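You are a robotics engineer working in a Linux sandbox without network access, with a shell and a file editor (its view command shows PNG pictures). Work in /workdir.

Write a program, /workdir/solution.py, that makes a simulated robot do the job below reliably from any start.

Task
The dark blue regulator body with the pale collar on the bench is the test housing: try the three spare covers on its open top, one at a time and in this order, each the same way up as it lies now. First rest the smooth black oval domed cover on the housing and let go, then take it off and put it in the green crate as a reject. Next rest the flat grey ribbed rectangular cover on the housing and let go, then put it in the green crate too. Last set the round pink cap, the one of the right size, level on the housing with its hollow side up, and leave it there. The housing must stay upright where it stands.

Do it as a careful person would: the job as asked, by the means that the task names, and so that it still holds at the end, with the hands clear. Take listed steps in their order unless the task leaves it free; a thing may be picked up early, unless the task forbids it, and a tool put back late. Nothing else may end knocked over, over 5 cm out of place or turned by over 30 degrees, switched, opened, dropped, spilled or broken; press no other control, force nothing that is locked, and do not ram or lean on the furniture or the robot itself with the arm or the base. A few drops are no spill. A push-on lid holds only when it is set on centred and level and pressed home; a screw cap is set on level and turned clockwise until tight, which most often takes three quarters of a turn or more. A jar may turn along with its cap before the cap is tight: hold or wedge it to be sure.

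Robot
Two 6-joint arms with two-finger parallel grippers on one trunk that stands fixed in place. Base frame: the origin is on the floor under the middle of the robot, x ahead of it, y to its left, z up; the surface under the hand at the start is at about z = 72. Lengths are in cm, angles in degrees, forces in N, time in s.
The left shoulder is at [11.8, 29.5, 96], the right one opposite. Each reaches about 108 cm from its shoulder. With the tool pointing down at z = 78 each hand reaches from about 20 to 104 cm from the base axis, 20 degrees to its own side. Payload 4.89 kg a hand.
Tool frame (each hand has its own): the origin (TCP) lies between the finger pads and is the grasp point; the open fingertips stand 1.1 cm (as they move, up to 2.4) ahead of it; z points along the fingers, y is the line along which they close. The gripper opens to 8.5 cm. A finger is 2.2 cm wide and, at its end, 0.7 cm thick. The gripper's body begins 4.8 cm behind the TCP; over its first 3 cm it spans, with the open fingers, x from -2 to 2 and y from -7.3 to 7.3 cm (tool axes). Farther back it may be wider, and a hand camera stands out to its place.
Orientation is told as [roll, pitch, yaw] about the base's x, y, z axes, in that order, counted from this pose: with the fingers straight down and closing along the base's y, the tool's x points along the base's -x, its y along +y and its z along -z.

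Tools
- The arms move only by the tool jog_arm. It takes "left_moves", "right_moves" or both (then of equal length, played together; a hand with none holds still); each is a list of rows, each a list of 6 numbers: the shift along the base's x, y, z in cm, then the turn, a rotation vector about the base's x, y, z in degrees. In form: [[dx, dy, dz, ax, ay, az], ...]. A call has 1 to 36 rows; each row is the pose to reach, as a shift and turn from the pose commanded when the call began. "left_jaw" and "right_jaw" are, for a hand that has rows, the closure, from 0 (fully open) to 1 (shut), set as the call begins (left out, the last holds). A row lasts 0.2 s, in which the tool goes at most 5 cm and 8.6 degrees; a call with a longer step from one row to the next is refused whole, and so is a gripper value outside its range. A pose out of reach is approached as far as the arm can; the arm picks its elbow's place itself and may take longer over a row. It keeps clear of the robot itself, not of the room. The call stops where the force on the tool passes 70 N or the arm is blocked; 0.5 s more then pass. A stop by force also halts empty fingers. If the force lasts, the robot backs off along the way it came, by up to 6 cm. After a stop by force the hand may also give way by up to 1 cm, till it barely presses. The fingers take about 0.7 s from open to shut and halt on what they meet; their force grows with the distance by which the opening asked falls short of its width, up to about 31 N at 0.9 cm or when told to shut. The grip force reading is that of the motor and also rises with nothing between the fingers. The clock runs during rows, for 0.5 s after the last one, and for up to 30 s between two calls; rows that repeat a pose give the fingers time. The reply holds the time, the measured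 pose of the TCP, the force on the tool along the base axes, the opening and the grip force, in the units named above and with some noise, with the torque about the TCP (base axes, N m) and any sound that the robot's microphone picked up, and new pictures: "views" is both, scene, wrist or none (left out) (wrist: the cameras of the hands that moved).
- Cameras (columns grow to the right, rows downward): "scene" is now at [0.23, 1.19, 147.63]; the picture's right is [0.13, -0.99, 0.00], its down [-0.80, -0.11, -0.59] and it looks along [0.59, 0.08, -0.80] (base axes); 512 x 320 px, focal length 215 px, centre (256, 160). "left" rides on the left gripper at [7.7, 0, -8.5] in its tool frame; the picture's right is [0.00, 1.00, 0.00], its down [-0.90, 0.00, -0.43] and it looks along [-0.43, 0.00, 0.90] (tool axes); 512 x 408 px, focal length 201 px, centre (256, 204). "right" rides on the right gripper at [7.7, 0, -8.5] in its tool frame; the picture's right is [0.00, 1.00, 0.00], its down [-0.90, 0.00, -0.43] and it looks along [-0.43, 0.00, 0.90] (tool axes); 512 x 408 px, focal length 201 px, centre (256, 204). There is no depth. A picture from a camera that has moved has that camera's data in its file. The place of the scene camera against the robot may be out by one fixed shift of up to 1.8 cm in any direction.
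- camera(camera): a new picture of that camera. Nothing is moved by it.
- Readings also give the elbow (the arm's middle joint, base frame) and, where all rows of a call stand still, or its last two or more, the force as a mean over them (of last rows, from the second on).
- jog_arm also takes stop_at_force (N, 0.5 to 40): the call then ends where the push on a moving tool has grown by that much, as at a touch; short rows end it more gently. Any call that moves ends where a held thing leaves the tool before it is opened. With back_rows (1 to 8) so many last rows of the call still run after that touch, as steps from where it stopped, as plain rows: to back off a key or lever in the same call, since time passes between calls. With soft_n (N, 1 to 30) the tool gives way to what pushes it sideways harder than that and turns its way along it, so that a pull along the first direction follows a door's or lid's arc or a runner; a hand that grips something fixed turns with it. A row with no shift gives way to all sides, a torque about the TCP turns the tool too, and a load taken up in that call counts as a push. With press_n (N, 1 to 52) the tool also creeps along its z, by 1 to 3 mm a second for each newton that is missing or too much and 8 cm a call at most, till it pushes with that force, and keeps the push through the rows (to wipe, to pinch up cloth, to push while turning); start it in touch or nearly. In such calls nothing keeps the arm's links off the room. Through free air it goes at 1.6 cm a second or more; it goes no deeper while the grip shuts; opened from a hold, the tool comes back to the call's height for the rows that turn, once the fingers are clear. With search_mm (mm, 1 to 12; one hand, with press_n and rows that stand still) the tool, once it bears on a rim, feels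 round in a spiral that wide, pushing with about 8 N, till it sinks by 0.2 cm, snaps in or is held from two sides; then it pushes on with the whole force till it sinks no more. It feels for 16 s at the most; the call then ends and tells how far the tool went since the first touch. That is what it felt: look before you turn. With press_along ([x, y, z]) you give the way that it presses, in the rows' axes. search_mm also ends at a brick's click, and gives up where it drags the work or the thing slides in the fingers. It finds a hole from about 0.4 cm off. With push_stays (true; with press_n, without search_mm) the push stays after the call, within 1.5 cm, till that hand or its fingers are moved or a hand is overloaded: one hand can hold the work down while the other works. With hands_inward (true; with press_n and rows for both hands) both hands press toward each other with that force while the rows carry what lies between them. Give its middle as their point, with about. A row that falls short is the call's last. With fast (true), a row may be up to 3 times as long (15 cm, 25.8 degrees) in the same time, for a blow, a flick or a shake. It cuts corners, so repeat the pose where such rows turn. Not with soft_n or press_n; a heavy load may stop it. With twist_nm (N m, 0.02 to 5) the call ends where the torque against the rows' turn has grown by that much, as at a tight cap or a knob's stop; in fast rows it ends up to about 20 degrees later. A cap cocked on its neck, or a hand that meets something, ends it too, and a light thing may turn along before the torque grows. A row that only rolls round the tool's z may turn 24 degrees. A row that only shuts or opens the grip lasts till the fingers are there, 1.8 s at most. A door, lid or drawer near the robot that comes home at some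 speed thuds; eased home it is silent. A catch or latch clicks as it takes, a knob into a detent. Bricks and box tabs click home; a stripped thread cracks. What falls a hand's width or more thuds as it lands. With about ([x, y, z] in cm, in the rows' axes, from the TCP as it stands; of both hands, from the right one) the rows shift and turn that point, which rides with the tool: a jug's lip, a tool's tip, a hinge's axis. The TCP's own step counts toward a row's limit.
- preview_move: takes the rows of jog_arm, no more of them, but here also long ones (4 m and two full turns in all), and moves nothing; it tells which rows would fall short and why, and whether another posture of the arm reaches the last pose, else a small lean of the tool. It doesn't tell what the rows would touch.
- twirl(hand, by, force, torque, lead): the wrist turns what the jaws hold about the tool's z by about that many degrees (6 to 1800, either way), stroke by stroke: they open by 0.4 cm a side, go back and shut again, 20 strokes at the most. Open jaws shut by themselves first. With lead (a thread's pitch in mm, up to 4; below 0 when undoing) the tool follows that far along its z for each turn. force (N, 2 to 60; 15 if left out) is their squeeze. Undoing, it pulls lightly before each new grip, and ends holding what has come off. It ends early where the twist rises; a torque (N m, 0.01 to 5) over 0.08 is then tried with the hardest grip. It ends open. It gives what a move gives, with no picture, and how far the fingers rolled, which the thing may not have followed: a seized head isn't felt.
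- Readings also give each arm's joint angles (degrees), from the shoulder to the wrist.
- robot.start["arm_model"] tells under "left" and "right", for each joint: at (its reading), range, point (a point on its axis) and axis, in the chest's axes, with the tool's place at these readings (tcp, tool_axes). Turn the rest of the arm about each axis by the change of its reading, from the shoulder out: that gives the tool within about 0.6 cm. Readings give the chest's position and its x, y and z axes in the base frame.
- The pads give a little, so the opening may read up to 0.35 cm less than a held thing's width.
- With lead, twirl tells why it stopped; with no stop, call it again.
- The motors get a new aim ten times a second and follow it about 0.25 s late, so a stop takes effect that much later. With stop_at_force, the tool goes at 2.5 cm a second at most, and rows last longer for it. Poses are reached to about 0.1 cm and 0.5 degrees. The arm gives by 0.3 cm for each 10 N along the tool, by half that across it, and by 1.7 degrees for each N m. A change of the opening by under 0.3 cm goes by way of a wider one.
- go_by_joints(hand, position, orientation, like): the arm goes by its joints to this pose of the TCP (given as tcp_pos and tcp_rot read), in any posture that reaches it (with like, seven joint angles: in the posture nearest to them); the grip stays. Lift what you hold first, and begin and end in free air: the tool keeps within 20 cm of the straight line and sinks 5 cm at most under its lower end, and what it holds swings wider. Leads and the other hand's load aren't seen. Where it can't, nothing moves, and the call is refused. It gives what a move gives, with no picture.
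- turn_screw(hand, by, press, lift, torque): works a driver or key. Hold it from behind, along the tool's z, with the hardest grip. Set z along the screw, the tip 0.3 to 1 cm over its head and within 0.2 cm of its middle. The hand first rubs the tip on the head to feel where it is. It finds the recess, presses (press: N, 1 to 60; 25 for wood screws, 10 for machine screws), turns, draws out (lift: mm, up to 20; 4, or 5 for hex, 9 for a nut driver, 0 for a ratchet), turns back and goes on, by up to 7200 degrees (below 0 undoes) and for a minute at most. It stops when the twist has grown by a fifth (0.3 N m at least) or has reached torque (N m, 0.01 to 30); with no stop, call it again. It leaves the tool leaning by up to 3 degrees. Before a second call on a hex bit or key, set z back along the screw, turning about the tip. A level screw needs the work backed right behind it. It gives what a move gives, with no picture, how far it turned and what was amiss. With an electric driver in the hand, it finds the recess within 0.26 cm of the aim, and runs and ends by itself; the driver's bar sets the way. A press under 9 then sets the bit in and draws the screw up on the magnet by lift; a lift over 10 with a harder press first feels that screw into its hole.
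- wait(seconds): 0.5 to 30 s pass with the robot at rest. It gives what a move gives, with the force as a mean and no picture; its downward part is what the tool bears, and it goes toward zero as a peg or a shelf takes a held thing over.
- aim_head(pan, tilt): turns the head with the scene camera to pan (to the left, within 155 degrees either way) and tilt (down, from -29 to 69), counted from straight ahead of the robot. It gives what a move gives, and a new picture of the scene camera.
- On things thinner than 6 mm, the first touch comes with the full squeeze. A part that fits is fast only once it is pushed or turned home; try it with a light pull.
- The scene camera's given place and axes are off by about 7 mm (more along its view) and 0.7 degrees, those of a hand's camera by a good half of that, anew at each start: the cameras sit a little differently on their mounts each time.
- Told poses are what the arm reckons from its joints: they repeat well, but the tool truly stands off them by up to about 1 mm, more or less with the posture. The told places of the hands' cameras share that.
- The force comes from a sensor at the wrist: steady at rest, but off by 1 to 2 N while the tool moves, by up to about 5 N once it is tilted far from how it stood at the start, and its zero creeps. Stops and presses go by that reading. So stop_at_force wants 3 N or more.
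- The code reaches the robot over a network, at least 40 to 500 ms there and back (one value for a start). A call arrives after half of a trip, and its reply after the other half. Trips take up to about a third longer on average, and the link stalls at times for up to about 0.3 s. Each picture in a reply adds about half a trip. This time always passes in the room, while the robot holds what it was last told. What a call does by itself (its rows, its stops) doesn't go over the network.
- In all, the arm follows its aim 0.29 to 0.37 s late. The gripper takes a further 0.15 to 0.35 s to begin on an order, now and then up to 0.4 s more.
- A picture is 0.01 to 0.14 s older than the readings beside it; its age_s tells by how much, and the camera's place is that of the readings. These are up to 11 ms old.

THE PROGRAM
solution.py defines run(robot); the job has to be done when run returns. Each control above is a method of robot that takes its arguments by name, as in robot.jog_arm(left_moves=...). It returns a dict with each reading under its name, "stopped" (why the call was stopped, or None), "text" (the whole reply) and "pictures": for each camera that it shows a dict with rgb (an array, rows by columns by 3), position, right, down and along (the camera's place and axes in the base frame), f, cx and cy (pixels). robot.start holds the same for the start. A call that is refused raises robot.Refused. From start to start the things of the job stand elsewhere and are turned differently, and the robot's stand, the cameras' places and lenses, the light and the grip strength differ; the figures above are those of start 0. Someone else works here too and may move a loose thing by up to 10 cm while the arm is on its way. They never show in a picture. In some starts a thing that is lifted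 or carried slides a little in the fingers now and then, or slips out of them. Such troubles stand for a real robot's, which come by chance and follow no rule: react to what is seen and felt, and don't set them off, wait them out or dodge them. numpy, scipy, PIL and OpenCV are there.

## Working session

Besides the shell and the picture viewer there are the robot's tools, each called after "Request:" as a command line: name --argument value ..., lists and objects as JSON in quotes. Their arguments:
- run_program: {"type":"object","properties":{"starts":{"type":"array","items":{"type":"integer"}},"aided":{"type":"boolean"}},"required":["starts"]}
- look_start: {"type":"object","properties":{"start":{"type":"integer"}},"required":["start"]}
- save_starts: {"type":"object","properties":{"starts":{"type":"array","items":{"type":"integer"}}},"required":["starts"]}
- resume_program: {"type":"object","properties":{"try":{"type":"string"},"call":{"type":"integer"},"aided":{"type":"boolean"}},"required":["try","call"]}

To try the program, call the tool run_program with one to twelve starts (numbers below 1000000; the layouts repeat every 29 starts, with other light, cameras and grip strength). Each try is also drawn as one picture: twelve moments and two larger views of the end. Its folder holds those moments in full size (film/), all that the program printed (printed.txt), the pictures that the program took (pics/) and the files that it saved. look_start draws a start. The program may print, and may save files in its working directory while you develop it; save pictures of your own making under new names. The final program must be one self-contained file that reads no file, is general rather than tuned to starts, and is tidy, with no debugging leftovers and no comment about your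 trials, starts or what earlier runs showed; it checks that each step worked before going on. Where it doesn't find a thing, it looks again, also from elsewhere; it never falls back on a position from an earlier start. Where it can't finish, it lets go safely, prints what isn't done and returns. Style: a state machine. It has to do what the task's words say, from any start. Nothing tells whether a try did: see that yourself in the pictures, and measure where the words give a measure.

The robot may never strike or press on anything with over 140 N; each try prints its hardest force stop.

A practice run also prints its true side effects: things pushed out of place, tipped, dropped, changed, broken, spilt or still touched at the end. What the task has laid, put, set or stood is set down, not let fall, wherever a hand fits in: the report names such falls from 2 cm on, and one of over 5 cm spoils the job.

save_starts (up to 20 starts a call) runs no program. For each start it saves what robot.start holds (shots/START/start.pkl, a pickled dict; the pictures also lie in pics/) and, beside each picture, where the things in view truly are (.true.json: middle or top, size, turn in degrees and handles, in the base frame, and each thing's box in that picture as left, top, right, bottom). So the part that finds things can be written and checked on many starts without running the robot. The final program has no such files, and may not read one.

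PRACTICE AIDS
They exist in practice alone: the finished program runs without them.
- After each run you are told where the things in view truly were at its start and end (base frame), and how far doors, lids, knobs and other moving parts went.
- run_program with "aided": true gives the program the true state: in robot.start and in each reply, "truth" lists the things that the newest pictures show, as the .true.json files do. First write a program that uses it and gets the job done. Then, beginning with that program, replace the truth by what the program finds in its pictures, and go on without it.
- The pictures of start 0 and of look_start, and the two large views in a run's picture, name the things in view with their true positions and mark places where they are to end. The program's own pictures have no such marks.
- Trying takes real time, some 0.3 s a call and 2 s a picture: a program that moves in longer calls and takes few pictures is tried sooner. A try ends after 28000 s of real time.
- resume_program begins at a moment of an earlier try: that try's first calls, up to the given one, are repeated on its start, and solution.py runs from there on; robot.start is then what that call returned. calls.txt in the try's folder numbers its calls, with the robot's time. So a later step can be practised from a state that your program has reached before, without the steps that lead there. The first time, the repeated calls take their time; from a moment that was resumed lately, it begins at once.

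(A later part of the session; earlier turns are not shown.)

View /workdir/dev/a.png

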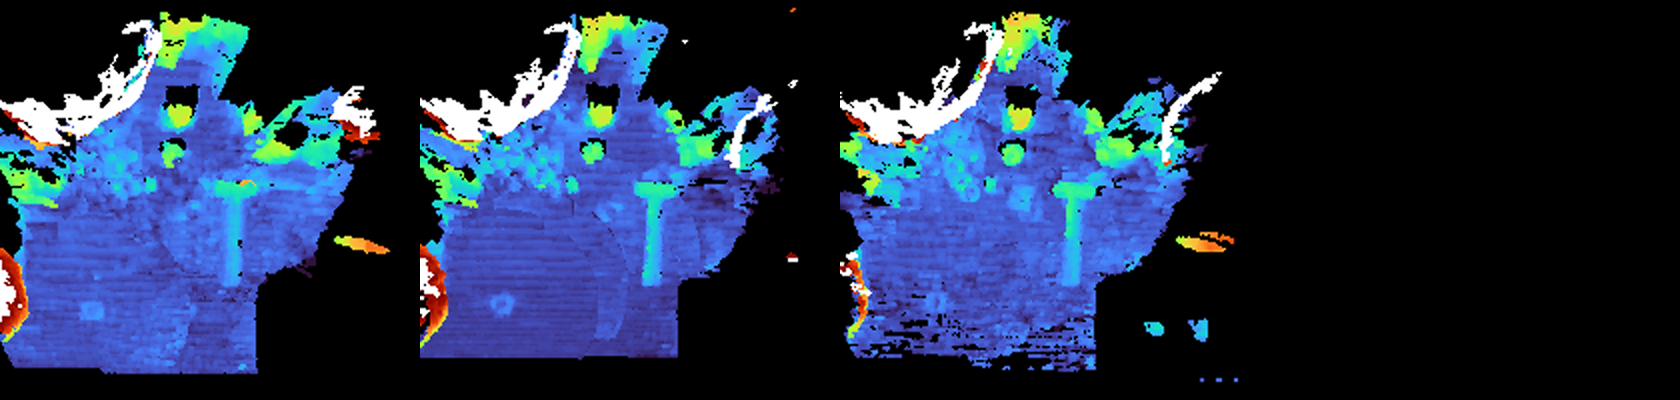

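```bash
cd /workdir && wc -l src/*.py dev/debug.py && cat src/a_geometry.py src/b_vision.py
```

```text
  204 src/a_geometry.py
  352 src/b_vision.py
  167 src/c_planning.py
  117 src/d_arm.py
  166 src/e_workplace.py
  259 src/f_job.py
   71 dev/debug.py
 1336 total
"""Try the three spare covers on the test housing; crate the two rejects and leave the cap on.

The left hand does the work and its camera does the measuring. Lengths are in cm, angles in
degrees and forces in N, in the base frame unless said otherwise.
"""
import itertools
from dataclasses import dataclass, field
from enum import Enum, auto

import cv2
import numpy as np
from scipy import ndimage
from scipy.optimize import least_squares
from scipy.spatial.transform import Rotation

# ------------------------------------------------------------------------------------ geometry

X, Y, UP = np.eye(3)
FINGERS_DOWN = np.diag([-1.0, 1.0, -1.0])
LEVEL = 7.0  # a smaller tilt counts as none


def turn(vector):
    """The matrix of a rotation vector."""
    return Rotation.from_rotvec(vector, degrees=True).as_matrix()


def turn_between(old, new):
    """The rotation vector that takes one set of axes to another."""
    return Rotation.from_matrix(new @ old.T).as_rotvec(degrees=True)


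def tool_axes(yaw=0.0, lean=0.0):
    """Fingers down, leant about the line along which they close, then turned about the vertical."""
    return turn(yaw * UP) @ turn(lean * Y) @ FINGERS_DOWN


def heading(vector):
    return np.degrees(np.arctan2(vector[1], vector[0]))


def wrap(angle, period=360.0):
    return (angle + period / 2) % period - period / 2


def at_height(point, z):
    return np.array([point[0], point[1], z], float)


def apart(a, b):
    """The level distance between two points."""
    return float(np.hypot(a[0] - b[0], a[1] - b[1]))


def box(xs, ys, zs):
    return np.array(list(itertools.product(xs, ys, zs)), float)


def ring(radius, z, radius_y=None):
    a = np.linspace(0, 2 * np.pi, 48, endpoint=False)
    return np.column_stack([radius * np.cos(a), (radius_y or radius) * np.sin(a), np.full(48, z)])


def block(*half):
    return box(*[(-h, h) for h in half])


def drum(radius, half_height):
    return np.vstack([ring(radius, -half_height), ring(radius, half_height)])


def level_grid(centre, half, cell):
    """Points of a level square; columns run along x, rows along y."""
    steps = np.arange(-round(half / cell), round(half / cell) + 1) * cell
    x, y = np.meshgrid(steps, steps)
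    return np.stack([x, y, np.zeros_like(x)], -1) + centre


@dataclass
class Pose:
    """A place and axes; for a thing seen, also how well the pictures bear it out (0 to 1)."""
    at: np.ndarray
    axes: np.ndarray
    trust: float = 0.0

    def to_base(self, points):
        return points @ self.axes.T + self.at

    def to_own(self, points):
        return (points - self.at) @ self.axes

    def carrying(self, inner):
        """The pose in the base frame of something whose pose is given in this one."""
        return Pose(self.to_base(inner.at), self.axes @ inner.axes, inner.trust)

    def seen_from(self, frame):
        return Pose(frame.to_own(self.at), frame.axes.T @ self.axes, self.trust)

    def nudged(self, change):
        return Pose(self.at + change[:3], turn(change[3:]) @ self.axes)

    def shifted(self, shift):
        return Pose(self.at + shift, self.axes, self.trust)

    def advanced(self, distance):
        return self.shifted(distance * self.axes[:, 2])

    def flipped(self):
        return Pose(self.at, self.axes @ turn(180 * X), self.trust)

    def levelled(self, most=180.0):
        """Turned toward level the shortest way, by that angle at most."""
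        axis = np.cross(self.axes[:, 2], UP)
        back = min(self.tilt, most) * axis / (np.linalg.norm(axis) + 1e-9)
        return Pose(self.at, turn(back) @ self.axes, self.trust)

    def way_to(self, goal, step):
        """Evenly spaced poses up to the goal, at most a step and 8 degrees apart."""
        change = np.append(goal.at - self.at, turn_between(self.axes, goal.axes))
        count = int(max(np.linalg.norm(change[:3]) / step, np.linalg.norm(change[3:]) / 8)) + 1
        return [self.nudged(change * (k + 1) / count) for k in range(count)]

    @property
    def tilt(self):
        return float(np.degrees(np.arccos(np.clip(self.axes[2, 2], -1, 1))))


# ------------------------------------------------------------------------------------- gripper

FULL_GAP = 8.5


def fingertip(gap):
    """How far the fingertips stand ahead of the TCP: they swing forward on links as they close."""
    return np.sqrt(5.75 ** 2 - (gap / 2 - 0.55) ** 2) - 3.3


def gripper_solids(gap):
    """Convex pieces (corner points, tool frame) that make up the hand: pads, links, palm, camera."""
    inner, tip = gap / 2, fingertip(gap)
    pad = np.vstack([box((-1.1, 1.1), (inner, inner + 0.8), (tip,)),
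                     box((-1.1, 1.1), (inner, inner + 1.4), (tip - 3.9,))])
    links = np.vstack([box((-1.9, 1.9), (inner + 0.3, inner + 1.5), (tip - 3.9,)),
                       box((-1.4, 1.4), (inner + 3.1,), (tip - 4.5,)),
                       box((-1.9, 1.9), (0.9, 7.3), (-8.0,))])
    palm = np.vstack([ring(3.75, -6.5, 4.3), ring(4.5, -20.0)])
    camera = box((4.0, 10.8), (-2.6, 2.6), (-14.0, -7.2))
    return [pad, pad * (1, -1, 1), links, links * (1, -1, 1), palm, camera]


# -------------------------------------------------------------------------------------- things

@dataclass(eq=False)
class Shape:
    """A thing about its middle: the room it takes, its convex parts (points, colour) from the top down,
    and further colours that show within its outline."""
    name: str
    body: np.ndarray
    parts: list
    patches: tuple = ()
    round: bool = False

    @property
    def half(self):
        return self.body.max(axis=0)

    @property
    def radius(self):
        return np.linalg.norm(self.body[:, :2], axis=1).max()

    @property
    def skin(self):
        return np.vstack([points for points, _ in self.parts])

    def foot(self, pose):
        return pose.to_base(self.body)[:, 2].min()

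    def top(self, pose):
        return pose.to_base(self.body)[:, 2].max()


DOME = Shape("black domed cover", drum(3.95, 1.4), [(np.vstack(
    [ring(3.87 * np.cos(a) ** 0.78, 2.42 * np.sin(a) - 1.16, 2.76 * np.cos(a) ** 0.78)
     for a in np.linspace(0, 1.5, 12)]), "black")], patches=("pale",))
PLATE = Shape("grey ribbed cover", block(3.2, 2.4, 0.25), [(block(3.16, 2.38, 0.2), "grey")])
CAP = Shape("pink cap", drum(1.9, 0.8), [(np.vstack([ring(1.9, 0.74), ring(1.68, -0.8)]), "pink")],
            patches=("pale", "grey"), round=True)
CAP_MOUTH, CAP_LINER = (1.7, 0.76), (1.5, -0.5)  # radius and height of its opening, and of the white disc inside
HOUSING = Shape("housing", np.vstack([ring(3.1, -2.25), ring(3.1, 0.0), ring(2.4, 2.25)]),
                [(ring(1.52, 2.25), "blue"),
                 (np.vstack([ring(2.15, 2.1), ring(2.4, 1.7), ring(2.4, 1.0)]), "pale"),
                 (ring(3.1, -2.25), "blue")], round=True)
CRATE = Shape("green crate", block(20, 15, 8.5), [(block(20, 15, 8.5), "green")])
CRATE_FLOOR = 1.2 - CRATE.half[2]


def surface(shape):
    """Points spread over a thing, to keep clear of."""
    if shape is CRATE:
        walls = box(*[np.arange(-half, half + 0.1, step) for half, step in zip(CRATE.half, (1, 1, 4.25))])
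        return walls[(abs(walls[:, :2]) >= CRATE.half[:2] - 2).any(axis=1)]
    if shape is PLATE:
        return box(*[np.linspace(-half, half, 7) for half in PLATE.half])
    return np.vstack([shape.body * (scale, scale, 1) for scale in (1, 0.6, 0.2)])


# ------------------------------------------------------------------------------------ pictures

def ramp(value, none, full):
    return np.clip((value - none) / (full - none), 0, 1)


# How much a pixel looks like each colour, from its red and blue tints and its brightness.
# Glossy black also takes on a green sheen from the crate.
COLOURS = {
    "black": lambda r, b, light: (ramp(np.minimum(np.hypot(r + 0.07, b + 0.01), np.hypot(r + 0.16, b + 0.12) + 0.02),
                                       0.15, 0.08) * ramp(light, 150, 110)),
    "grey": lambda r, b, light: (ramp(np.hypot(r, b), 0.13, 0.06)
                                 * ramp(light, 30, 55) * ramp(light, 250, 225)),
    "pink": lambda r, b, light: ramp(r, 0.15, 0.3) * ramp(b - 0.15 * r, -0.08, -0.01),
    "blue": lambda r, b, light: ramp(b, 0.08, 0.2) * ramp(r, 0.03, -0.07),
    "pale": lambda r, b, light: ramp(np.hypot(r, b), 0.3, 0.16) * ramp(light, 90, 140),
    "green": lambda r, b, light: ramp(r, -0.12, -0.22) * ramp(b, -0.05, -0.14),
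}


def sample(image, pixels):
    """The image's values at pixel positions (column, row); zero outside."""
    pixels = np.asarray(pixels, np.float32)
    grid = pixels[None] if pixels.ndim == 2 else pixels
    values = cv2.remap(image, grid[..., 0], grid[..., 1], cv2.INTER_LINEAR)
    return values[0] if pixels.ndim == 2 else values


def tints(rgb):
    logs = np.log(rgb + 8)
    return logs[..., 0] - logs[..., 1], logs[..., 2] - logs[..., 1], rgb[..., 1]


def colour_gains(pictures):
    """Gains that take out a camera's colour cast, from the bright, nearly colourless things it sees."""
    rgb = np.vstack([cv2.blur(p["rgb"], (3, 3))[::2, ::2].reshape(-1, 3) for p in pictures]).astype(np.float32)
    red, blue, _ = tints(rgb[(rgb[:, 1] > np.percentile(rgb[:, 1], 65)) & (rgb.max(1) < 245)])
    cast = np.array([0.05, -0.07])
    for reach in (0.14, 0.11, 0.08, 0.06, 0.05, 0.05):
        near = np.hypot(red - cast[0], blue - cast[1]) < reach
        if near.sum() > 50:
            cast = np.array([np.median(red[near]), np.percentile(blue[near], 70)])
    return np.exp([-cast[0], 0, -cast[1]])


class View:
    """A picture with its camera, corrected for the mount's error and the colour cast."""

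    def __init__(self, picture, mount=np.zeros(6), gains=np.ones(3)):
        told = np.column_stack([picture["right"], picture["down"], picture["along"]])
        self.eye = Pose(np.asarray(picture["position"], float), told).carrying(Pose(mount[:3], turn(mount[3:])))
        self.focal = picture["f"]
        self.centre = np.array([picture["cx"], picture["cy"]]) - 0.5
        self.rgb = cv2.GaussianBlur((picture["rgb"] * gains).astype(np.float32), (0, 0), 0.6)
        self.colours = {}
        self.clear = np.zeros(self.rgb.shape[:2], np.float32)
        self.clear[2:-2, 2:-2] = 1
        if "tool" in picture:
            for solid in gripper_solids(picture["gap"])[:-1]:
                self.hide(picture["tool"].to_base(np.maximum(solid, (-np.inf, -np.inf, -8.0))))

    def pixels(self, points):
        own = self.eye.to_own(points)
        return self.centre + self.focal * own[..., :2] / np.maximum(own[..., 2:], 0.1)

    def rays(self, pixels):
        own = np.column_stack([(pixels - self.centre) / self.focal, np.ones(len(pixels))])
        return own @ self.eye.axes.T / np.linalg.norm(own, axis=1, keepdims=True)

    def colour(self, name):
        if name not in self.colours:
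            self.colours[name] = COLOURS[name](*tints(self.rgb)).astype(np.float32)
        return self.colours[name]

    def paint(self, image, points, value, margin=0):
        """Fill the outline of a convex solid."""
        hull = cv2.convexHull(np.round(self.pixels(points)).astype(np.int32))
        cv2.fillConvexPoly(image, hull, value)
        if margin:
            cv2.polylines(image, [hull], True, value, 2 * margin)
        return image

    def hide(self, points):
        """Leave out what a convex solid covers."""
        self.paint(self.clear, points, 0, 2)

    def texture(self, grid, coarse=5.0):
        """The fine pattern of light and dark at a grid's points, and where it can be seen."""
        pixels = self.pixels(grid)
        logs = np.log(sample(self.rgb.mean(2), pixels) + 15)
        fine = cv2.GaussianBlur(logs, (0, 0), 0.8) - cv2.GaussianBlur(logs, (0, 0), coarse)
        return np.clip(128 + 250 * fine, 0, 255).astype(np.uint8), (sample(self.clear, pixels) > 0.99).astype(np.uint8)


# --------------------------------------------------------------------------------- calibration

def meeting(first_eye, first_rays, second_eye, second_rays):
    """Where the rays from two places come closest, and by how much they miss each other."""
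    across, base = np.cross(first_rays, second_rays), second_eye - first_eye
    size = np.linalg.norm(across, axis=1)
    distances = (np.cross(base, second_rays) * across).sum(1) / size ** 2
    return first_eye + first_rays * distances[:, None], across @ base / size


def common_marks(views, grid):
    """For each pair of views, the pixels at which both show the same marks on a level surface."""
    flat = [view.texture(grid) for view in views]
    marks = []
    for i, j in itertools.combinations(range(len(views)), 2):
        (first, first_seen), (second, second_seen) = flat[i], flat[j]
        both = cv2.erode(first_seen & second_seen, np.ones((25, 25)))
        here = cv2.goodFeaturesToTrack(first, 250, 0.005, 9, mask=both, blockSize=7)
        if here is None:
            continue
        there, found, _ = cv2.calcOpticalFlowPyrLK(first, second, here, None, winSize=(17, 17), maxLevel=3)
        alike = [k for k in np.flatnonzero(found) if cv2.matchTemplate(
            cv2.getRectSubPix(first, (17, 17), here[k, 0].tolist()),
            cv2.getRectSubPix(second, (17, 17), there[k, 0].tolist()), cv2.TM_CCOEFF_NORMED)[0, 0] > 0.9]
        if alike:
            cell = grid[0, 1, 0] - grid[0, 0, 0]
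            places = [grid[0, 0] + cell * np.pad(spots[alike, 0], ((0, 0), (0, 1))) for spots in (here, there)]
            marks.append((i, j, views[i].pixels(places[0]), views[j].pixels(places[1])))
    return marks


def calibrate(pictures, middle):
    """The hand camera's mount error (shift and turn in its own axes) and the bench's height.

    With the right mount, the rays from any two pictures to the same mark meet.
    """
    told = [View(picture) for picture in pictures]

    def crossings(mount, marks):
        eyes = [view.eye.carrying(Pose(mount[:3], turn(mount[3:]))) for view in told]
        misses, heights = [], []
        for i, j, here, there in marks:
            a = told[i].rays(here) @ told[i].eye.axes @ eyes[i].axes.T
            b = told[j].rays(there) @ told[j].eye.axes @ eyes[j].axes.T
            points, miss = meeting(eyes[i].at, a, eyes[j].at, b)
            misses.append(miss)
            heights.append(points[:, 2])
        return np.concatenate(misses), np.concatenate(heights)

    mount, bench = np.zeros(6), middle[2]
    for _ in range(2):
        marks = common_marks([View(p, mount) for p in pictures], level_grid(at_height(middle, bench), 36, 0.15))
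        if sum(len(mark[2]) for mark in marks) < 150:
            return None
        mount = least_squares(lambda m: np.append(crossings(m, marks)[0], 0.03 * m), mount,
                              loss="soft_l1", f_scale=0.03).x
        bench = np.percentile(crossings(mount, marks)[1], 15)
    return mount, bench


# ------------------------------------------------------------------------------ finding things

def through(view, pose, disc, pixels):
    """Which pixels look through a disc (radius, height) on a thing's axis."""
    eye, rays = pose.to_own(view.eye.at), view.rays(pixels) @ pose.axes
    return np.linalg.norm(eye[:2] + rays[:, :2] * (disc[1] - eye[2]) / rays[:, 2:], axis=1) < disc[0]


def outlines(view, shape, pose):
    """For each visible border of a colour: points along it, their pixels and the directions out of the colour."""
    clear = view.clear.copy()

    def border(colour, own, ahead, clear):
        spots = view.pixels(pose.to_base(own))
        along = view.pixels(pose.to_base(ahead)) - spots
        outward = along[:, ::-1] * (1, -1) / (np.linalg.norm(along, axis=1, keepdims=True) + 1e-9)
        shown = (sample(clear, spots + outward) > 0.99) & (sample(clear, spots - outward) > 0.99)
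        if shown.any():
            yield colour, own[shown], spots[shown], outward[shown]

    for points, colour in shape.parts:
        pixels = view.pixels(pose.to_base(points))
        order = cv2.convexHull(pixels.astype(np.float32), returnPoints=False)[:, 0]
        loop = points[np.append(order, order[0])]
        run = np.append(0, np.cumsum(np.linalg.norm(np.diff(loop, axis=0), axis=1)))
        stops = (np.arange(90) + 0.5) / 90 * run[-1]
        own, ahead = (np.column_stack([np.interp(s, run, axis) for axis in loop.T]) for s in (stops, stops + 0.01))
        yield from border(colour, own, ahead, clear)
        view.paint(clear, pose.to_base(points), 0)
    if shape is CAP and pose.to_own(view.eye.at)[2] > 0:
        for disc, other in itertools.permutations((CAP_MOUTH, CAP_LINER)):
            own = ring(*disc)[through(view, pose, other, view.pixels(pose.to_base(ring(*disc))))]
            if len(own):
                yield from border("pink", own, own @ turn(UP).T, view.clear)


def edges(view, colour, spots, outward, reach):
    """How far out from each spot the colour ends, in pixels, and how plainly (0 to 1)."""
    offsets = np.arange(-reach, reach + 0.01, 0.25)
    sideways = outward[:, None, ::-1] * (1, -1)

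    def profile(image, *shifts):
        return np.mean([sample(image, spots[:, None] + (offsets[:, None] + shift) * outward[:, None] + side * sideways)
                        for shift in shifts for side in (-1, 1)], axis=0)

    inner, outer = profile(view.rgb, -0.75), profile(view.rgb, 0.75)
    change = outer - inner
    step = np.linalg.norm(change, axis=2)
    level = (inner + outer) / 2 + 20
    contrast = np.linalg.norm(change / level, axis=2) + 3 * np.std(change / level, axis=2)
    match = view.colour(colour)
    ending = np.maximum(profile(match, -1.5, -2.5), profile(match, -3.5, -4.5) * (0.8 if colour == "black" else 0.3))
    ending *= 1 - 0.8 * profile(match, 1.5, 2.5)
    peak = (step >= cv2.dilate(step, np.ones((1, 5)))) & (profile(view.clear, 0) > 0.99)
    peak[:, [0, -1]] = False
    plain = peak * ending * contrast / (contrast + 0.25)
    best = np.argmax(plain * np.exp(-0.5 * (offsets / reach) ** 2), axis=1)
    return offsets[best], plain[np.arange(len(best)), best]


def fit(views, shape, guess, height_play=0.5, tilt_play=0.1, reach=8):
    """Pull the shape's outline onto its edges in the views; the plays tell how far the guess may be off."""
    play = np.array([10, 10, height_play, tilt_play, tilt_play, 0.01 if shape.round and guess.tilt < 20 else 60])
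    change, probes = np.zeros(6), np.diag([0.01] * 3 + [0.1] * 3)
    for span in (reach, reach, reach / 2 + 1, 3, 2, 2):
        pose, slopes, misses, weights = guess.nudged(change), [], [], []
        probed = [guess.nudged(change + probe) for probe in probes]
        for view in views:
            unit = max(1.0, 0.035 * min(shape.radius, 5) * view.focal / np.linalg.norm(pose.at - view.eye.at))
            for colour, own, spots, outward in outlines(view, shape, pose):
                miss, plain = edges(view, colour, spots, unit * outward, span)
                slopes.append(np.column_stack([((view.pixels(p.to_base(own)) - spots) * outward).sum(1)
                                               for p in probed]) / np.diag(probes) / unit)
                misses.append(miss)
                weights.append(plain)
        if sum(map(len, misses)) < 15:
            return Pose(guess.at, guess.axes)
        slopes, misses, weights = map(np.concatenate, (slopes, misses, weights))
        step = np.zeros(6)
        for scale in np.geomspace(span, max(span / 5, 0.5), 5):
            weighted = slopes.T * weights / (1 + ((misses - slopes @ step) / scale) ** 2) ** 2
            step = np.linalg.solve(weighted @ slopes + np.diag(play ** -2.0), weighted @ misses - change / play ** 2)
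        change += step
    pose = guess.nudged(change)
    outlined = np.mean((weights > 0.12) & (abs(misses - slopes @ step) < 1.2))
    pose.trust = float(outlined * filled(views, shape, pose))
    return pose


def filled(views, shape, pose):
    """How much of the shape's visible area has its colours: evenly on the plate, round a white liner in the cap."""
    matching = area = 0.0
    for view in views:
        clear = view.clear.copy()
        for points, colour in shape.parts:
            inside = view.paint(np.zeros_like(clear), pose.to_base(points), 1) * clear > 0
            if not inside.any():
                continue
            match = np.max([view.colour(each)[inside] for each in (colour, *shape.patches)], axis=0)
            if shape is PLATE:
                light = np.log(view.rgb[inside, 1] + 8)
                match *= ramp(abs(light - np.median(light)), 0.5, 0.1)
            if shape is CAP:
                pixels, pink = np.argwhere(inside)[:, ::-1], view.colour(colour)[inside]
                mouth, liner = (through(view, pose, disc, pixels) for disc in (CAP_MOUTH, CAP_LINER))
                if pose.to_own(view.eye.at)[2] > 0:
                    match[mouth] = np.where(liner, 1 - pink, pink)[mouth]
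                else:
                    match[liner] = pink[liner]
            matching += match.sum()
            area += inside.sum()
            clear[inside] = 0
    return matching / max(area, 1)


def candidates(view, shape, centre, half, count=3):
    """Where in a level square the view has a patch with the shape's colour and outline."""
    radius = shape.radius
    cell = max(radius / 15, 0.2)
    rise = shape.half[2] * UP if shape in (HOUSING, CRATE) else 0
    grid = level_grid(centre + rise, half + radius, cell)
    pixels = view.pixels(grid)
    seen = sample(view.clear, pixels)
    size = round(radius / cell) + 5

    def stencil(points, yaw):
        hull = cv2.convexHull(np.round((points @ turn(yaw * UP).T)[:, :2] / cell + size).astype(np.int32))
        return cv2.fillConvexPoly(np.zeros((2 * size + 1,) * 2, np.float32), hull, 1)

    def share(colour, area):
        match = sample(view.colour(colour), pixels) * seen
        total, shown = (cv2.filter2D(image, -1, area, borderType=cv2.BORDER_CONSTANT) for image in (match, seen))
        return total / np.maximum(shown, 0.7 * area.sum())

    points, colour = shape.parts[0]
    yaws, scores = [0] if shape.round else range(0, 180, 15), []
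    for yaw in yaws:
        inside = stencil(points, yaw)
        if shape is HOUSING:
            scores.append(np.sqrt(abs(share(colour, inside) * share("pale", stencil(shape.parts[1][0], yaw) - inside))))
        else:
            scores.append(share(colour, inside) - share(colour, cv2.dilate(inside, np.ones((7, 7))) - inside))
    score, found = np.max(scores, axis=0), []
    for _ in range(count):
        row, column = np.unravel_index(np.argmax(score), score.shape)
        if score[row, column] < 0.15:
            break
        yaw = yaws[np.argmax([each[row, column] for each in scores])]
        found.append(Pose(grid[row, column] - rise, turn(yaw * UP)))
        cv2.circle(score, (int(column), int(row)), int(radius / cell), 0, -1)
    return found


def sightings(views, shape, centre, half, height_play=0.1):
    """The places in a level square where the views may show the thing lying level, likeliest first."""
    guesses = []
    for view in views:
        guesses += [guess for guess in candidates(view, shape, centre, half)
                    if all(apart(guess.at, other.at) > 1.5 for other in guesses)]
    found = []
    for pose in sorted((fit(views, shape, guess, height_play) for guess in guesses), key=lambda pose: -pose.trust):
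        if all(apart(pose.at, other.at) > shape.radius for other in found):
            found.append(pose)
    return found


def shows_ribs(view, pose):
    """Whether the plate's upper side is seen to be lined along it much more than across it."""
    pixels = view.pixels(pose.to_base(level_grid(0.15 * UP, 1.9, 0.05)))
    if pose.to_own(view.eye.at)[2] < 0 or sample(view.clear, pixels).mean() < 0.95:
        return False
    logs = np.log(sample(view.rgb.mean(2), pixels) + 15)
    fine = logs - cv2.GaussianBlur(logs, (0, 0), 5)
    return np.median(fine, axis=1).std() - np.median(fine, axis=0).std() > 0.01


def fit_any_way(views, shape, guess, grounds):
    """The pose of a cover that may lie at any tilt, either way up, at about one of the given heights."""
    tilts = [np.zeros(3)] + [tilt * turn(way * UP) @ X for tilt in (35, 80) for way in range(0, 360, 45)]
    other_way = turn(90 * UP if shape is PLATE else 180 * X)
    poses = []
    for ground, tilt, axes in itertools.product(grounds, tilts, (guess.axes, guess.axes @ other_way)):
        start = Pose(guess.at, turn(tilt) @ axes)
        start = start.shifted((ground - shape.foot(start)) * UP)
        poses.append(fit(views, shape, start, height_play=3, tilt_play=30, reach=12))
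        if not tilt.any():
            poses.append(fit(views, shape, start, height_play=3, reach=12))

    def likelihood(pose):
        sunk = max(min(grounds) - 0.8 - shape.foot(pose), 0)
        return pose.trust - 0.04 * (1 < pose.tilt < 179) - 0.2 * sunk

    best = max(poses, key=likelihood)
    if shape is PLATE and not any(shows_ribs(view, best) for view in views):
        return best.flipped()
    return best
```

```bash
cd /workdir && cat src/c_planning.py src/d_arm.py
```

```text
# ------------------------------------------------------------------------------- keeping clear

def stereo_points(first, second, nearest=9.0):
    """Points on whatever two views show; the second is the first shifted toward the picture's right."""
    base = np.linalg.norm(second.eye.at - first.eye.at)
    span = 16 * int(np.ceil(first.focal * base / nearest / 16))
    matcher = cv2.StereoSGBM_create(0, span, 5, P1=600, P2=2400, uniquenessRatio=12, speckleWindowSize=120,
                                    speckleRange=1, mode=cv2.STEREO_SGBM_MODE_SGBM_3WAY)
    images = [np.clip(255 * (view.rgb / 255) ** 0.6, 0, 255).astype(np.uint8) for view in (first, second)]

    def shifts(a, b):
        a, b = (np.pad(image, ((0, 0), (span, 0), (0, 0))) for image in (a, b))
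        return matcher.compute(a, b)[:, span:].astype(np.float32) / 16

    forth, back = shifts(*images), shifts(images[1][:, ::-1], images[0][:, ::-1])[:, ::-1]
    here = np.stack(np.meshgrid(*map(np.arange, forth.shape[::-1])), -1).astype(np.float32)
    there = here - forth[..., None] * (1, 0)
    sure = ((forth > 2) & (abs(sample(np.ascontiguousarray(back), there) - forth) < 1)
            & (first.clear > 0) & (sample(second.clear, there) > 0.99))
    sure = cv2.erode(sure.astype(np.uint8), np.ones((3, 3))) > 0
    sure &= cv2.blur(first.colour("green"), (25, 25)) < 0.2  # the crate's lattice matches itself
    return meeting(first.eye.at, first.rays(here[sure]), second.eye.at, second.rays(there[sure]))[0]


class Relief:
    """The heights of whatever stands in front of the robot, as last seen from above."""
    CELL = 0.5

    def __init__(self):
        self.grid = level_grid(np.array([70.0, 10.0, 0.0]), 70, self.CELL)
        self.tall = np.zeros(self.grid.shape[:2])

    def heights(self, points, bench):
        """The top of the points in each cell, without specks; zero where there are none."""
        size = len(self.grid)
        cells = np.round((points - self.grid[0, 0])[:, :2] / self.CELL).astype(int)
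        inside = ((cells >= 0) & (cells < size)).all(1)
        heights = np.zeros((size, size))
        np.maximum.at(heights, (cells[inside, 1], cells[inside, 0]), points[inside, 2])
        heights = np.minimum(heights, ndimage.rank_filter(heights, -4, size=3))
        peaks, _ = ndimage.label(heights > bench + 6, np.ones((3, 3)))
        return heights * (np.bincount(peaks.ravel())[peaks] > 20)

    def add_tall(self, points, bench):
        """Keep for good what stands tall, since views from close by miss its upper part."""
        heights = self.heights(points[points[:, 2] < bench + 52], bench)
        self.tall = np.maximum(self.tall, heights * (heights > bench + 10))
        self.grid[..., 2] = np.maximum(self.grid[..., 2], self.tall)

    def update(self, points, bench, centre, reach):
        heights = self.heights(points[np.linalg.norm((points - centre)[:, :2], axis=1) < reach], bench)
        self.grid[..., 2] = np.maximum(np.where(heights > 0, heights, self.grid[..., 2]), self.tall)

    def points(self, without):
        """The seen points but those on the given things, each a shape and its pose."""
        keep = self.grid[..., 2] > 0
        for shape, pose in without:
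            corners = np.round((pose.to_base(shape.skin) - self.grid[0, 0])[:, :2] / self.CELL).astype(np.int32)
            covered = cv2.fillConvexPoly(np.zeros(keep.shape, np.uint8), cv2.convexHull(corners), 1)
            covered = ndimage.distance_transform_edt(covered == 0) * self.CELL <= 1.0
            keep &= ~covered | (self.grid[..., 2] > shape.top(pose) + 1.5)
        return self.grid[keep]

    def bare_spots(self, bench):
        """Points of the bench with a hand's width of level room around them."""
        bare = ndimage.median_filter(abs(self.grid[..., 2] - bench), 3) < 1.0
        roomy = ndimage.distance_transform_edt(bare) * self.CELL > 7
        return self.grid[::4, ::4][roomy[::4, ::4]]


def nearby(obstacles, point):
    return obstacles[abs(obstacles - point)[:, :2].max(axis=1) < 30]


class Bulk:
    """The room taken by a wrist, its hand with the fingers anywhere between two gaps, and points that it holds."""
    WRIST_RADIUS = 5.8

    def __init__(self, model, narrow, wide, held=None):
        joints, left, tcp = np.array(model["point"]), np.array(model["axis"][1]), np.array(model["tcp"])
        last_axis = np.array(model["axis"][6])
        centre = tcp + (joints[5] - tcp) @ last_axis * last_axis
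        self.base, self.hand_length, self.wrist_length = joints[0], *np.linalg.norm([centre - tcp, centre - joints[5]], axis=1)
        self.hand_aside, self.forearm_aside = (centre - joints[0]) @ left, (joints[4] - joints[5]) @ left
        inner, outer, tip = narrow / 2, wide / 2, fingertip(narrow)
        # In the tool's frame: x from and to, |y| from and to, and how far ahead in z.
        self.blocks = [(-1.1, 1.1, inner, outer + 0.8, tip), (-1.1, 1.1, inner, outer + 1.4, tip - 1.2),
                       (-2.2, 2.2, inner, outer + 3.3, tip - 3.8), (-2.4, 2.4, 0, 7.7, -4.5),
                       (-4.6, 4.6, 0, 4.8, -6.0), (4.0, 11.5, 0, 3.3, -6.7)]
        if held is not None:
            self.blocks.append((held[:, 0].min(), held[:, 0].max(), 0, abs(held[:, 1]).max(), held[:, 2].max()))

    def wrist(self, tool):
        """Points along the wrist's links, from behind the hand to the end of the forearm."""
        centre = tool.advanced(-self.hand_length).at
        pan = heading(centre - self.base) - np.degrees(np.arcsin(self.hand_aside / max(apart(centre, self.base), 15)))
        left = turn(pan * UP) @ Y
        back = np.cross(left, tool.axes[:, 2])
        knee = centre + self.wrist_length * back / (np.linalg.norm(back) + 1e-9)
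        return [centre] + [knee + share * self.forearm_aside * left for share in (0, 0.5, 1)]

    def overlap(self, obstacles, tool, margin):
        """How far the hand has to draw back to clear the points that come within a margin of its sides."""
        x, y, z = tool.to_own(obstacles).T
        lacks = [ahead - z[(x > x0 - margin) & (x < x1 + margin) & (abs(y) > y0 - margin) & (abs(y) < y1 + margin)]
                 for x0, x1, y0, y1, ahead in self.blocks]
        for point in self.wrist(tool):
            x, y, z = (obstacles - point).T
            lacks.append(z[np.hypot(x, y) < self.WRIST_RADIUS + margin / 2] + self.WRIST_RADIUS)
        return np.concatenate(lacks).max(initial=-np.inf)

    def raised_clear(self, obstacles, tool, margin=3.0, headroom=1.5):
        """The pose raised until the hand is clear of the obstacles."""
        obstacles = nearby(obstacles, tool.at)
        while (lack := self.overlap(obstacles, tool, margin) + headroom) > 0.01:
            tool = tool.shifted(min(lack, 3.0) * UP)
        return tool


def arch(heights):
    """The lowest line without a dip that stays at or over evenly spaced heights."""
    line = np.array(heights, float)
    for i, j in itertools.combinations(range(len(line)), 2):
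        line[i:j + 1] = np.maximum(line[i:j + 1], np.linspace(heights[i], heights[j], j - i + 1))
    return line


@dataclass
class Grasp:
    """A way to take a cover: the tool's axes, the cover's width between the fingers and their opening,
    how far along the tool's x they are off its middle, and how far their tips are to go past its middle."""
    axes: np.ndarray
    width: float
    opening: float
    offset: float
    depth: float

    def tool(self, pose):
        return Pose(pose.at + self.offset * self.axes[:, 0], self.axes).advanced(self.depth - fingertip(self.width))


def grasps(model, shape, pose, obstacles, ground, failed):
    """The ways to take a cover by its edge, best first: deep, roomy, upright and unlike those that failed."""
    obstacles = nearby(obstacles, pose.at)
    own_axes = pose.axes if pose.tilt > LEVEL else pose.levelled().axes
    angles, offsets = (range(0, 360, 90), (0, -1.2, 1.2)) if shape is PLATE else (range(0, 360, 15), (0,))
    rated = []
    for angle, offset, lean, slack in itertools.product(angles, offsets, (0, -12, 12, -25, 25), (1.8, 0.8)):
        own = turn(angle * UP) @ X
        across, width = own_axes @ own, np.ptp(shape.body @ own)
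        yaw, roll = wrap(heading(across) - 90), np.degrees(np.arcsin(np.clip(across[2], -1, 1)))
        if abs(yaw) > 140 or abs(roll) > 40:
            continue
        axes = turn(yaw * UP) @ turn(roll * X) @ tool_axes(0, lean)
        wanted = min(shape.half[2] / max(abs(own_axes[:, 2] @ axes[:, 2]), 0.3) + 1.0, 2.4)
        grasp = Grasp(axes, width, min(width + slack, FULL_GAP), offset, wanted)
        bulk = Bulk(model, width, grasp.opening)
        depths = [wanted - max(bulk.overlap(obstacles, grasp.tool(pose), margin), 0) for margin in (0.3, 0.7, 1.5, 3)]
        grasp.depth = max(depths[0], 0.3)
        room = np.mean(ramp(np.array(depths), -1.0, np.clip(pose.at[2] - ground, 0.25, wanted)))
        awkward = (abs(yaw) / 900 + abs(roll) / 150 + abs(lean) / 60 + abs(offset) / 8 + 0.15 * (slack < 1)
                   + 0.12 * (width < 2 * shape.half[0] - 0.5) + max(-depths[0], 0) / 5
                   + 0.4 * sum(abs(other @ across) > 0.9 for other in failed))
        rated.append((room - awkward, grasp))
    return [grasp for _, grasp in sorted(rated, key=lambda entry: -entry[0])]


# ---------------------------------------------------------------------------------------- arms

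class Setback(Exception):
    """A step has not worked, but may do so at another go."""


class Dropped(Setback):
    """The held cover has left the fingers."""

    def __init__(self, where):
        super().__init__("it slipped out of the fingers")
        self.where = where


@dataclass
class Load:
    """A held cover, its pose in the tool's frame and its width between the fingers."""
    shape: Shape
    pose: Pose
    width: float


class Arm:
    def __init__(self, robot, side):
        self.robot, self.side = robot, side
        self.model, self.load = robot.start["arm_model"][side], None
        self.read(robot.start)

    def read(self, reply):
        turned = Rotation.from_euler("xyz", reply[f"{self.side}_tcp_rot"], degrees=True).as_matrix()
        self.tool = Pose(np.array(reply[f"{self.side}_tcp_pos"], float), turned @ FINGERS_DOWN)
        self.gap = float(np.clip(reply[f"{self.side}_finger_gap"], 0, FULL_GAP))

    @property
    def held(self):
        return self.tool.carrying(self.load.pose)

    def bulk(self, gap=None):
        """The room that the hand takes with its load, or while its fingers go to a new gap."""
        held = self.load.pose.to_base(self.load.shape.body) if self.load else None
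        return Bulk(self.model, *sorted((self.gap, gap or self.gap)), held)

    def resting(self, spot, yaw, most_lean=35.0):
        """The tool's pose that stands the load on a spot, as level as a lean of the hand can make it."""
        lying = Pose(spot, tool_axes(yaw) @ self.load.pose.axes)
        upper = lying if lying.tilt < 90 else lying.flipped()
        lean = upper.levelled(most_lean if upper.tilt > LEVEL else 0).axes @ upper.axes.T
        lying, axes = Pose(spot, lean @ lying.axes), lean @ tool_axes(yaw)
        return Pose(spot + (spot[2] - self.load.shape.foot(lying)) * UP - axes @ self.load.pose.at, axes)

    def rows(self, poses):
        return {f"{self.side}_moves": [np.append(pose.at - self.tool.at, turn_between(self.tool.axes, pose.axes)).tolist()
                                       for pose in poses]}

    def reaches(self, *poses):
        return f"{self.side} hand would fall short" not in self.robot.preview_move(**self.rows(poses))

    def jog(self, poses, gap=None, **options):
        """Go through the poses; tells whether a push on the hand stopped it."""
        if gap is not None:
            options[f"{self.side}_jaw"] = float(np.clip(1 - gap / FULL_GAP, 0, 1))
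        for first in range(0, len(poses), 36):
            reply = self.robot.jog_arm(**self.rows(poses[first:first + 36]), **options)
            self.read(reply)
            if self.load and (self.gap < self.load.width / 2 or "left the tool" in (reply["stopped"] or "")):
                self.load = None
                raise Dropped(self.tool.at)
            if reply["stopped"]:
                if "force on the tool" not in reply["stopped"]:
                    raise Setback(reply["stopped"])
                return True
        return False

    def follow(self, poses, gap=None):
        """Go through the poses and come to rest at the last."""
        goal = poses[-1]
        if self.jog(poses + [goal, goal], gap):
            raise Setback(f"the {self.side} hand was stopped on its way")
        if np.linalg.norm(goal.at - self.tool.at) > 0.8 or np.linalg.norm(turn_between(self.tool.axes, goal.axes)) > 3:
            raise Setback(f"the {self.side} hand fell short")

    def move(self, goal, gap=None, step=3.5):
        self.follow(self.tool.way_to(goal, step), gap)

    def draw_back(self, distance):
        self.move(self.tool.advanced(-distance), step=1.5)

    def feel(self, goal):
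        """Creep toward the goal, slowest at the end; tells whether the hand touched something first."""
        way = goal.at - self.tool.at
        near = goal.shifted(-way * min(2.0 / np.linalg.norm(way), 1))
        return self.jog(self.tool.way_to(near, 0.25) + near.way_to(goal, 0.1), stop_at_force=3)

    def grip(self, shape, pose, width):
        self.jog([self.tool], gap=0.0)
        if abs(self.gap - width) > 0.7:
            raise Setback(f"the fingers closed to {self.gap:.1f} cm instead of {width:.1f} cm")
        inner = pose.seen_from(self.tool)
        self.load = Load(shape, Pose(inner.at * (1, 0, 1), inner.axes), width)

    def release(self):
        self.load = None
        self.jog([self.tool], self.gap + 1.6)

    def set_down(self, rest):
        """Lower the load by feel to about that pose of the tool, let go and draw back; gives the load's pose."""
        if not self.feel(rest.shifted(-0.8 * UP)):
            raise Setback("nothing bore the cover up")
        if self.tool.at[2] > rest.at[2] + 1.6:
            raise Setback("something was in the cover's way")
        self.move(self.tool.shifted(0.05 * UP))
        pose = self.held
        self.release()
        self.draw_back(6)
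        return pose
```

```bash
cd /workdir && cat src/e_workplace.py
```

```text
# ----------------------------------------------------------------------------------- workplace

MIDDLE = np.array([62.0, 18.0, 72.0])  # of the bench's part within easy reach of the left hand
LOOKOUTS = [MIDDLE + (x, y, 0) for y in (0, 28, -28) for x in (-18, 18)]
ASIDE = {"left": Pose(np.array([52.0, 50.0, 114.0]), FINGERS_DOWN),
         "right": Pose(np.array([64.0, -46.0, 135.0]), FINGERS_DOWN)}
SURE, LIKELY, FAINT = 0.5, 0.3, 0.08  # the trust to know a thing anywhere, or where expected, or to look closer


class Workplace:
    """What the robot knows of the bench, and its ways of looking at it and moving over it."""

    def __init__(self, robot):
        self.robot = robot
        self.hand, self.helper = Arm(robot, "left"), Arm(robot, "right")
        self.mount, self.gains, self.bench = np.zeros(6), np.ones(3), MIDDLE[2]
        self.relief = Relief()
        self.poses = {}

    def on_bench(self, shape, point):
        """The middle of the thing if it stood there, on the bench or on a thin mat."""
        return at_height(point, self.bench + 0.2 + shape.half[2])

    def in_crate(self, point):
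        return bool((abs(self.poses[CRATE].to_own(point)) < CRATE.half).all())

    def obstacles(self, but=None):
        carried = [arm.load.shape for arm in (self.hand, self.helper) if arm.load]
        return np.vstack([self.relief.points(self.poses.items())] + [
            pose.to_base(surface(shape)) for shape, pose in self.poses.items() if shape not in (but, *carried)])

    def travel(self, arm, goal, gap=None):
        """Go up, across in an arch over whatever is in the way, and down to the goal."""
        obstacles, bulk = self.obstacles(), arm.bulk(gap)
        path = [arm.tool] + arm.tool.way_to(goal, 3.0)
        margins = [0.4 + min(apart(pose.at, arm.tool.at), apart(pose.at, goal.at), 8) / 3 for pose in path]
        heights = arch([bulk.raised_clear(obstacles, pose, margin).at[2] for pose, margin in zip(path, margins)])
        path = [Pose(at_height(pose.at, z), pose.axes) for pose, z in zip(path, heights)]
        if heights[0] > arm.tool.at[2] + 0.2:
            arm.move(path[0])
        arm.follow([pose for here, there in zip(path, path[1:]) for pose in here.way_to(there, 4.0)], gap)
        if heights[-1] > goal.at[2] + 0.05:
            arm.move(goal)

    def picture(self):
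        return {**self.robot.camera(camera="left")["pictures"]["left"], "tool": self.hand.tool, "gap": self.hand.gap}

    def look(self):
        """A view from the hand. A held cover is measured anew in it, as it may have slid, and then left out."""
        view, load = View(self.picture(), self.mount, self.gains), self.hand.load
        if load:
            still, tipped = (fit([view], load.shape, self.hand.held, *plays, reach=6) for plays in ((0.03, 0.1), (0.3, 10)))
            seen = tipped if tipped.trust > still.trust + 0.08 else still
            if seen.trust > LIKELY:
                load.pose = seen.seen_from(self.hand.tool)
            view.hide(self.hand.held.to_base(load.shape.skin * 1.05))
        return view

    def look_from(self, tool, gap=None):
        self.travel(self.hand, self.hand.bulk(gap).raised_clear(self.obstacles(), tool, margin=2.0), gap)
        return self.look()

    def vantage(self, point, yaw=0.0, margin=2.0):
        """A pose about as high as the point with the camera over it, or as nearly so as there is room for."""
        obstacles, bulk, axes = self.obstacles(), self.hand.bulk(FULL_GAP), tool_axes(yaw)
        poses = [bulk.raised_clear(obstacles, Pose(point + axes @ (-past, side, 0), axes), margin)
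                 for side in (0, -6, 6) for past in (5, 1, -3)]
        return min(poses, key=lambda pose: round((pose.at[2] - point[2]) / 5))

    def scan(self, point, rise=21.0):
        """Two views side by side from above the point; they also renew the relief there."""
        over = self.vantage(at_height(point, self.bench + rise), margin=5.5)
        if over.at[2] > self.bench + rise + 15 or not self.hand.reaches(over):
            return []
        gap = None if self.hand.load else FULL_GAP
        views = [self.look_from(over.shifted(side * Y), gap) for side in (-2.5, 2.5)]
        self.relief.update(stereo_points(*views), self.bench, point, reach=24)
        return views

    def study(self, shape, guess):
        """The pose of a cover that may lie any way, from three close views."""
        over = self.vantage(at_height(guess.at, self.bench + 10))
        views = [self.look_from(over.shifted(shift)) for shift in (-5 * Y, 5 * Y, -10 * X)]
        grounds = [self.bench + 0.3, self.bench + 2.3]
        if apart(guess.at, self.poses[HOUSING].at) < 4:
            grounds.append(HOUSING.top(self.poses[HOUSING]))
        return fit_any_way(views, shape, guess, grounds)

    def find(self, shape, fallen=False):
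        """Look for a thing where it last was, then around there, then all over the bench."""
        last = self.poses[shape].at if shape in self.poses else self.on_bench(shape, MIDDLE)
        around = [last + 14 * way for way in (-X, Y, -Y, X)]
        rise = 34.0 if shape is CRATE else 21.0
        for lookout in [last] + [self.on_bench(shape, point) for point in around + LOOKOUTS]:
            views = self.scan(lookout, rise)
            for pose in sightings(views, shape, lookout, 22, height_play=1.0 if fallen else 0.1)[:2]:
                if fallen and pose.trust > FAINT:
                    pose = self.study(shape, pose)
                elif pose.trust > LIKELY and apart(pose.at, lookout) > 7:
                    pose = fit(self.scan(pose.at, rise), shape, pose, height_play=0.1)
                if pose.trust > SURE:
                    self.poses[shape] = pose
                    return pose
        raise Setback(f"the {shape.name} was not found")

    def still_there(self, shape, views, tolerance):
        """Whether the views show a thing about where it was; its pose is renewed if so."""
        known = self.poses[shape]
        seen = fit(views, shape, known, height_play=0.002, tilt_play=0.01)
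        there = seen.trust > LIKELY and apart(seen.at, known.at) < tolerance
        if there:
            self.poses[shape] = seen
        return there

    def measure_housing(self):
        rough = self.find(HOUSING)
        over = self.vantage(at_height(rough.at, HOUSING.top(rough) + 6))
        seen = fit([self.look_from(over.shifted(shift * X)) for shift in (0, -7)], HOUSING, rough)
        if seen.trust < LIKELY:
            raise Setback("the housing was not clearly seen")
        self.poses[HOUSING] = seen

    def pictures_from(self, *stations):
        """Pictures from poses in the free air over the middle of the bench: its shift, yaw and lean each."""
        pictures = []
        for x, y, z, yaw, lean in stations:
            self.hand.move(Pose(MIDDLE + (x, y, z), tool_axes(yaw, lean)), FULL_GAP)
            pictures.append(self.picture())
        return pictures

    def survey(self):
        """Calibrate the hand's camera on the bench, take a first relief and sight the things."""
        scenes = [self.robot.aim_head(pan=pan, tilt=55)["pictures"]["scene"] for pan in (15, -15)]
        self.helper.move(ASIDE["right"])
        high = self.pictures_from((0, 12, 46, 0, -60), (0, 2, 46, 0, -60), (-2, 14, 44, 0, 0), (-2, 6, 44, 0, 0))
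        low = self.pictures_from((-7, 2, 28, 0, 0), (-4, 0, 28, 40, -10), (-2, 8, 28, 80, 20), (2, 2, 28, 0, 25),
                                 (-2, -6, 28, -80, 20), (-2, 4, 28, -40, -10), (8, -3, 28, 0, 0), (8, 3, 28, 0, 0))
        calibration = calibrate(low, MIDDLE)
        if calibration is None:
            raise Setback("the bench showed too few marks")
        (self.mount, self.bench), self.gains = calibration, colour_gains(low)
        high, low = ([View(picture, self.mount, self.gains) for picture in pictures] for pictures in (high, low))
        scenes = [View(scene, gains=colour_gains(scenes)) for scene in scenes]
        for left, right in (high[:2], high[2:]):
            self.relief.add_tall(stereo_points(right, left, nearest=20), self.bench)
        self.relief.update(stereo_points(*low[-2:]), self.bench, MIDDLE, reach=55)
        for shape in (CRATE, HOUSING, DOME, PLATE, CAP):
            seen = sightings(scenes if shape is CRATE else low, shape, self.on_bench(shape, MIDDLE), 42)
            if seen and seen[0].trust > FAINT:
                self.poses[shape] = seen[0]

    def lay_down(self, arm):
        """Set the arm's load on the nearest bare spot of the bench that has room for the hand."""
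        shape, obstacles = arm.load.shape, self.obstacles()
        obstacles = obstacles[obstacles[:, 2] > self.bench + 1.3]
        for spot in sorted(self.relief.bare_spots(self.bench), key=lambda spot: apart(spot, arm.tool.at)):
            rest = arm.resting(at_height(spot, self.bench + 0.2), yaw=0)
            if (not self.in_crate(spot + UP) and arm.bulk().overlap(nearby(obstacles, spot), rest, 4.0) < 0
                    and all(apart(spot, pose.at) > 12 for other, pose in self.poses.items() if other is not shape)
                    and arm.reaches(rest)):
                self.travel(arm, rest.shifted(2.5 * UP))
                self.poses[shape] = arm.set_down(rest)
                return
        raise Setback("no bare spot was seen on the bench")
```

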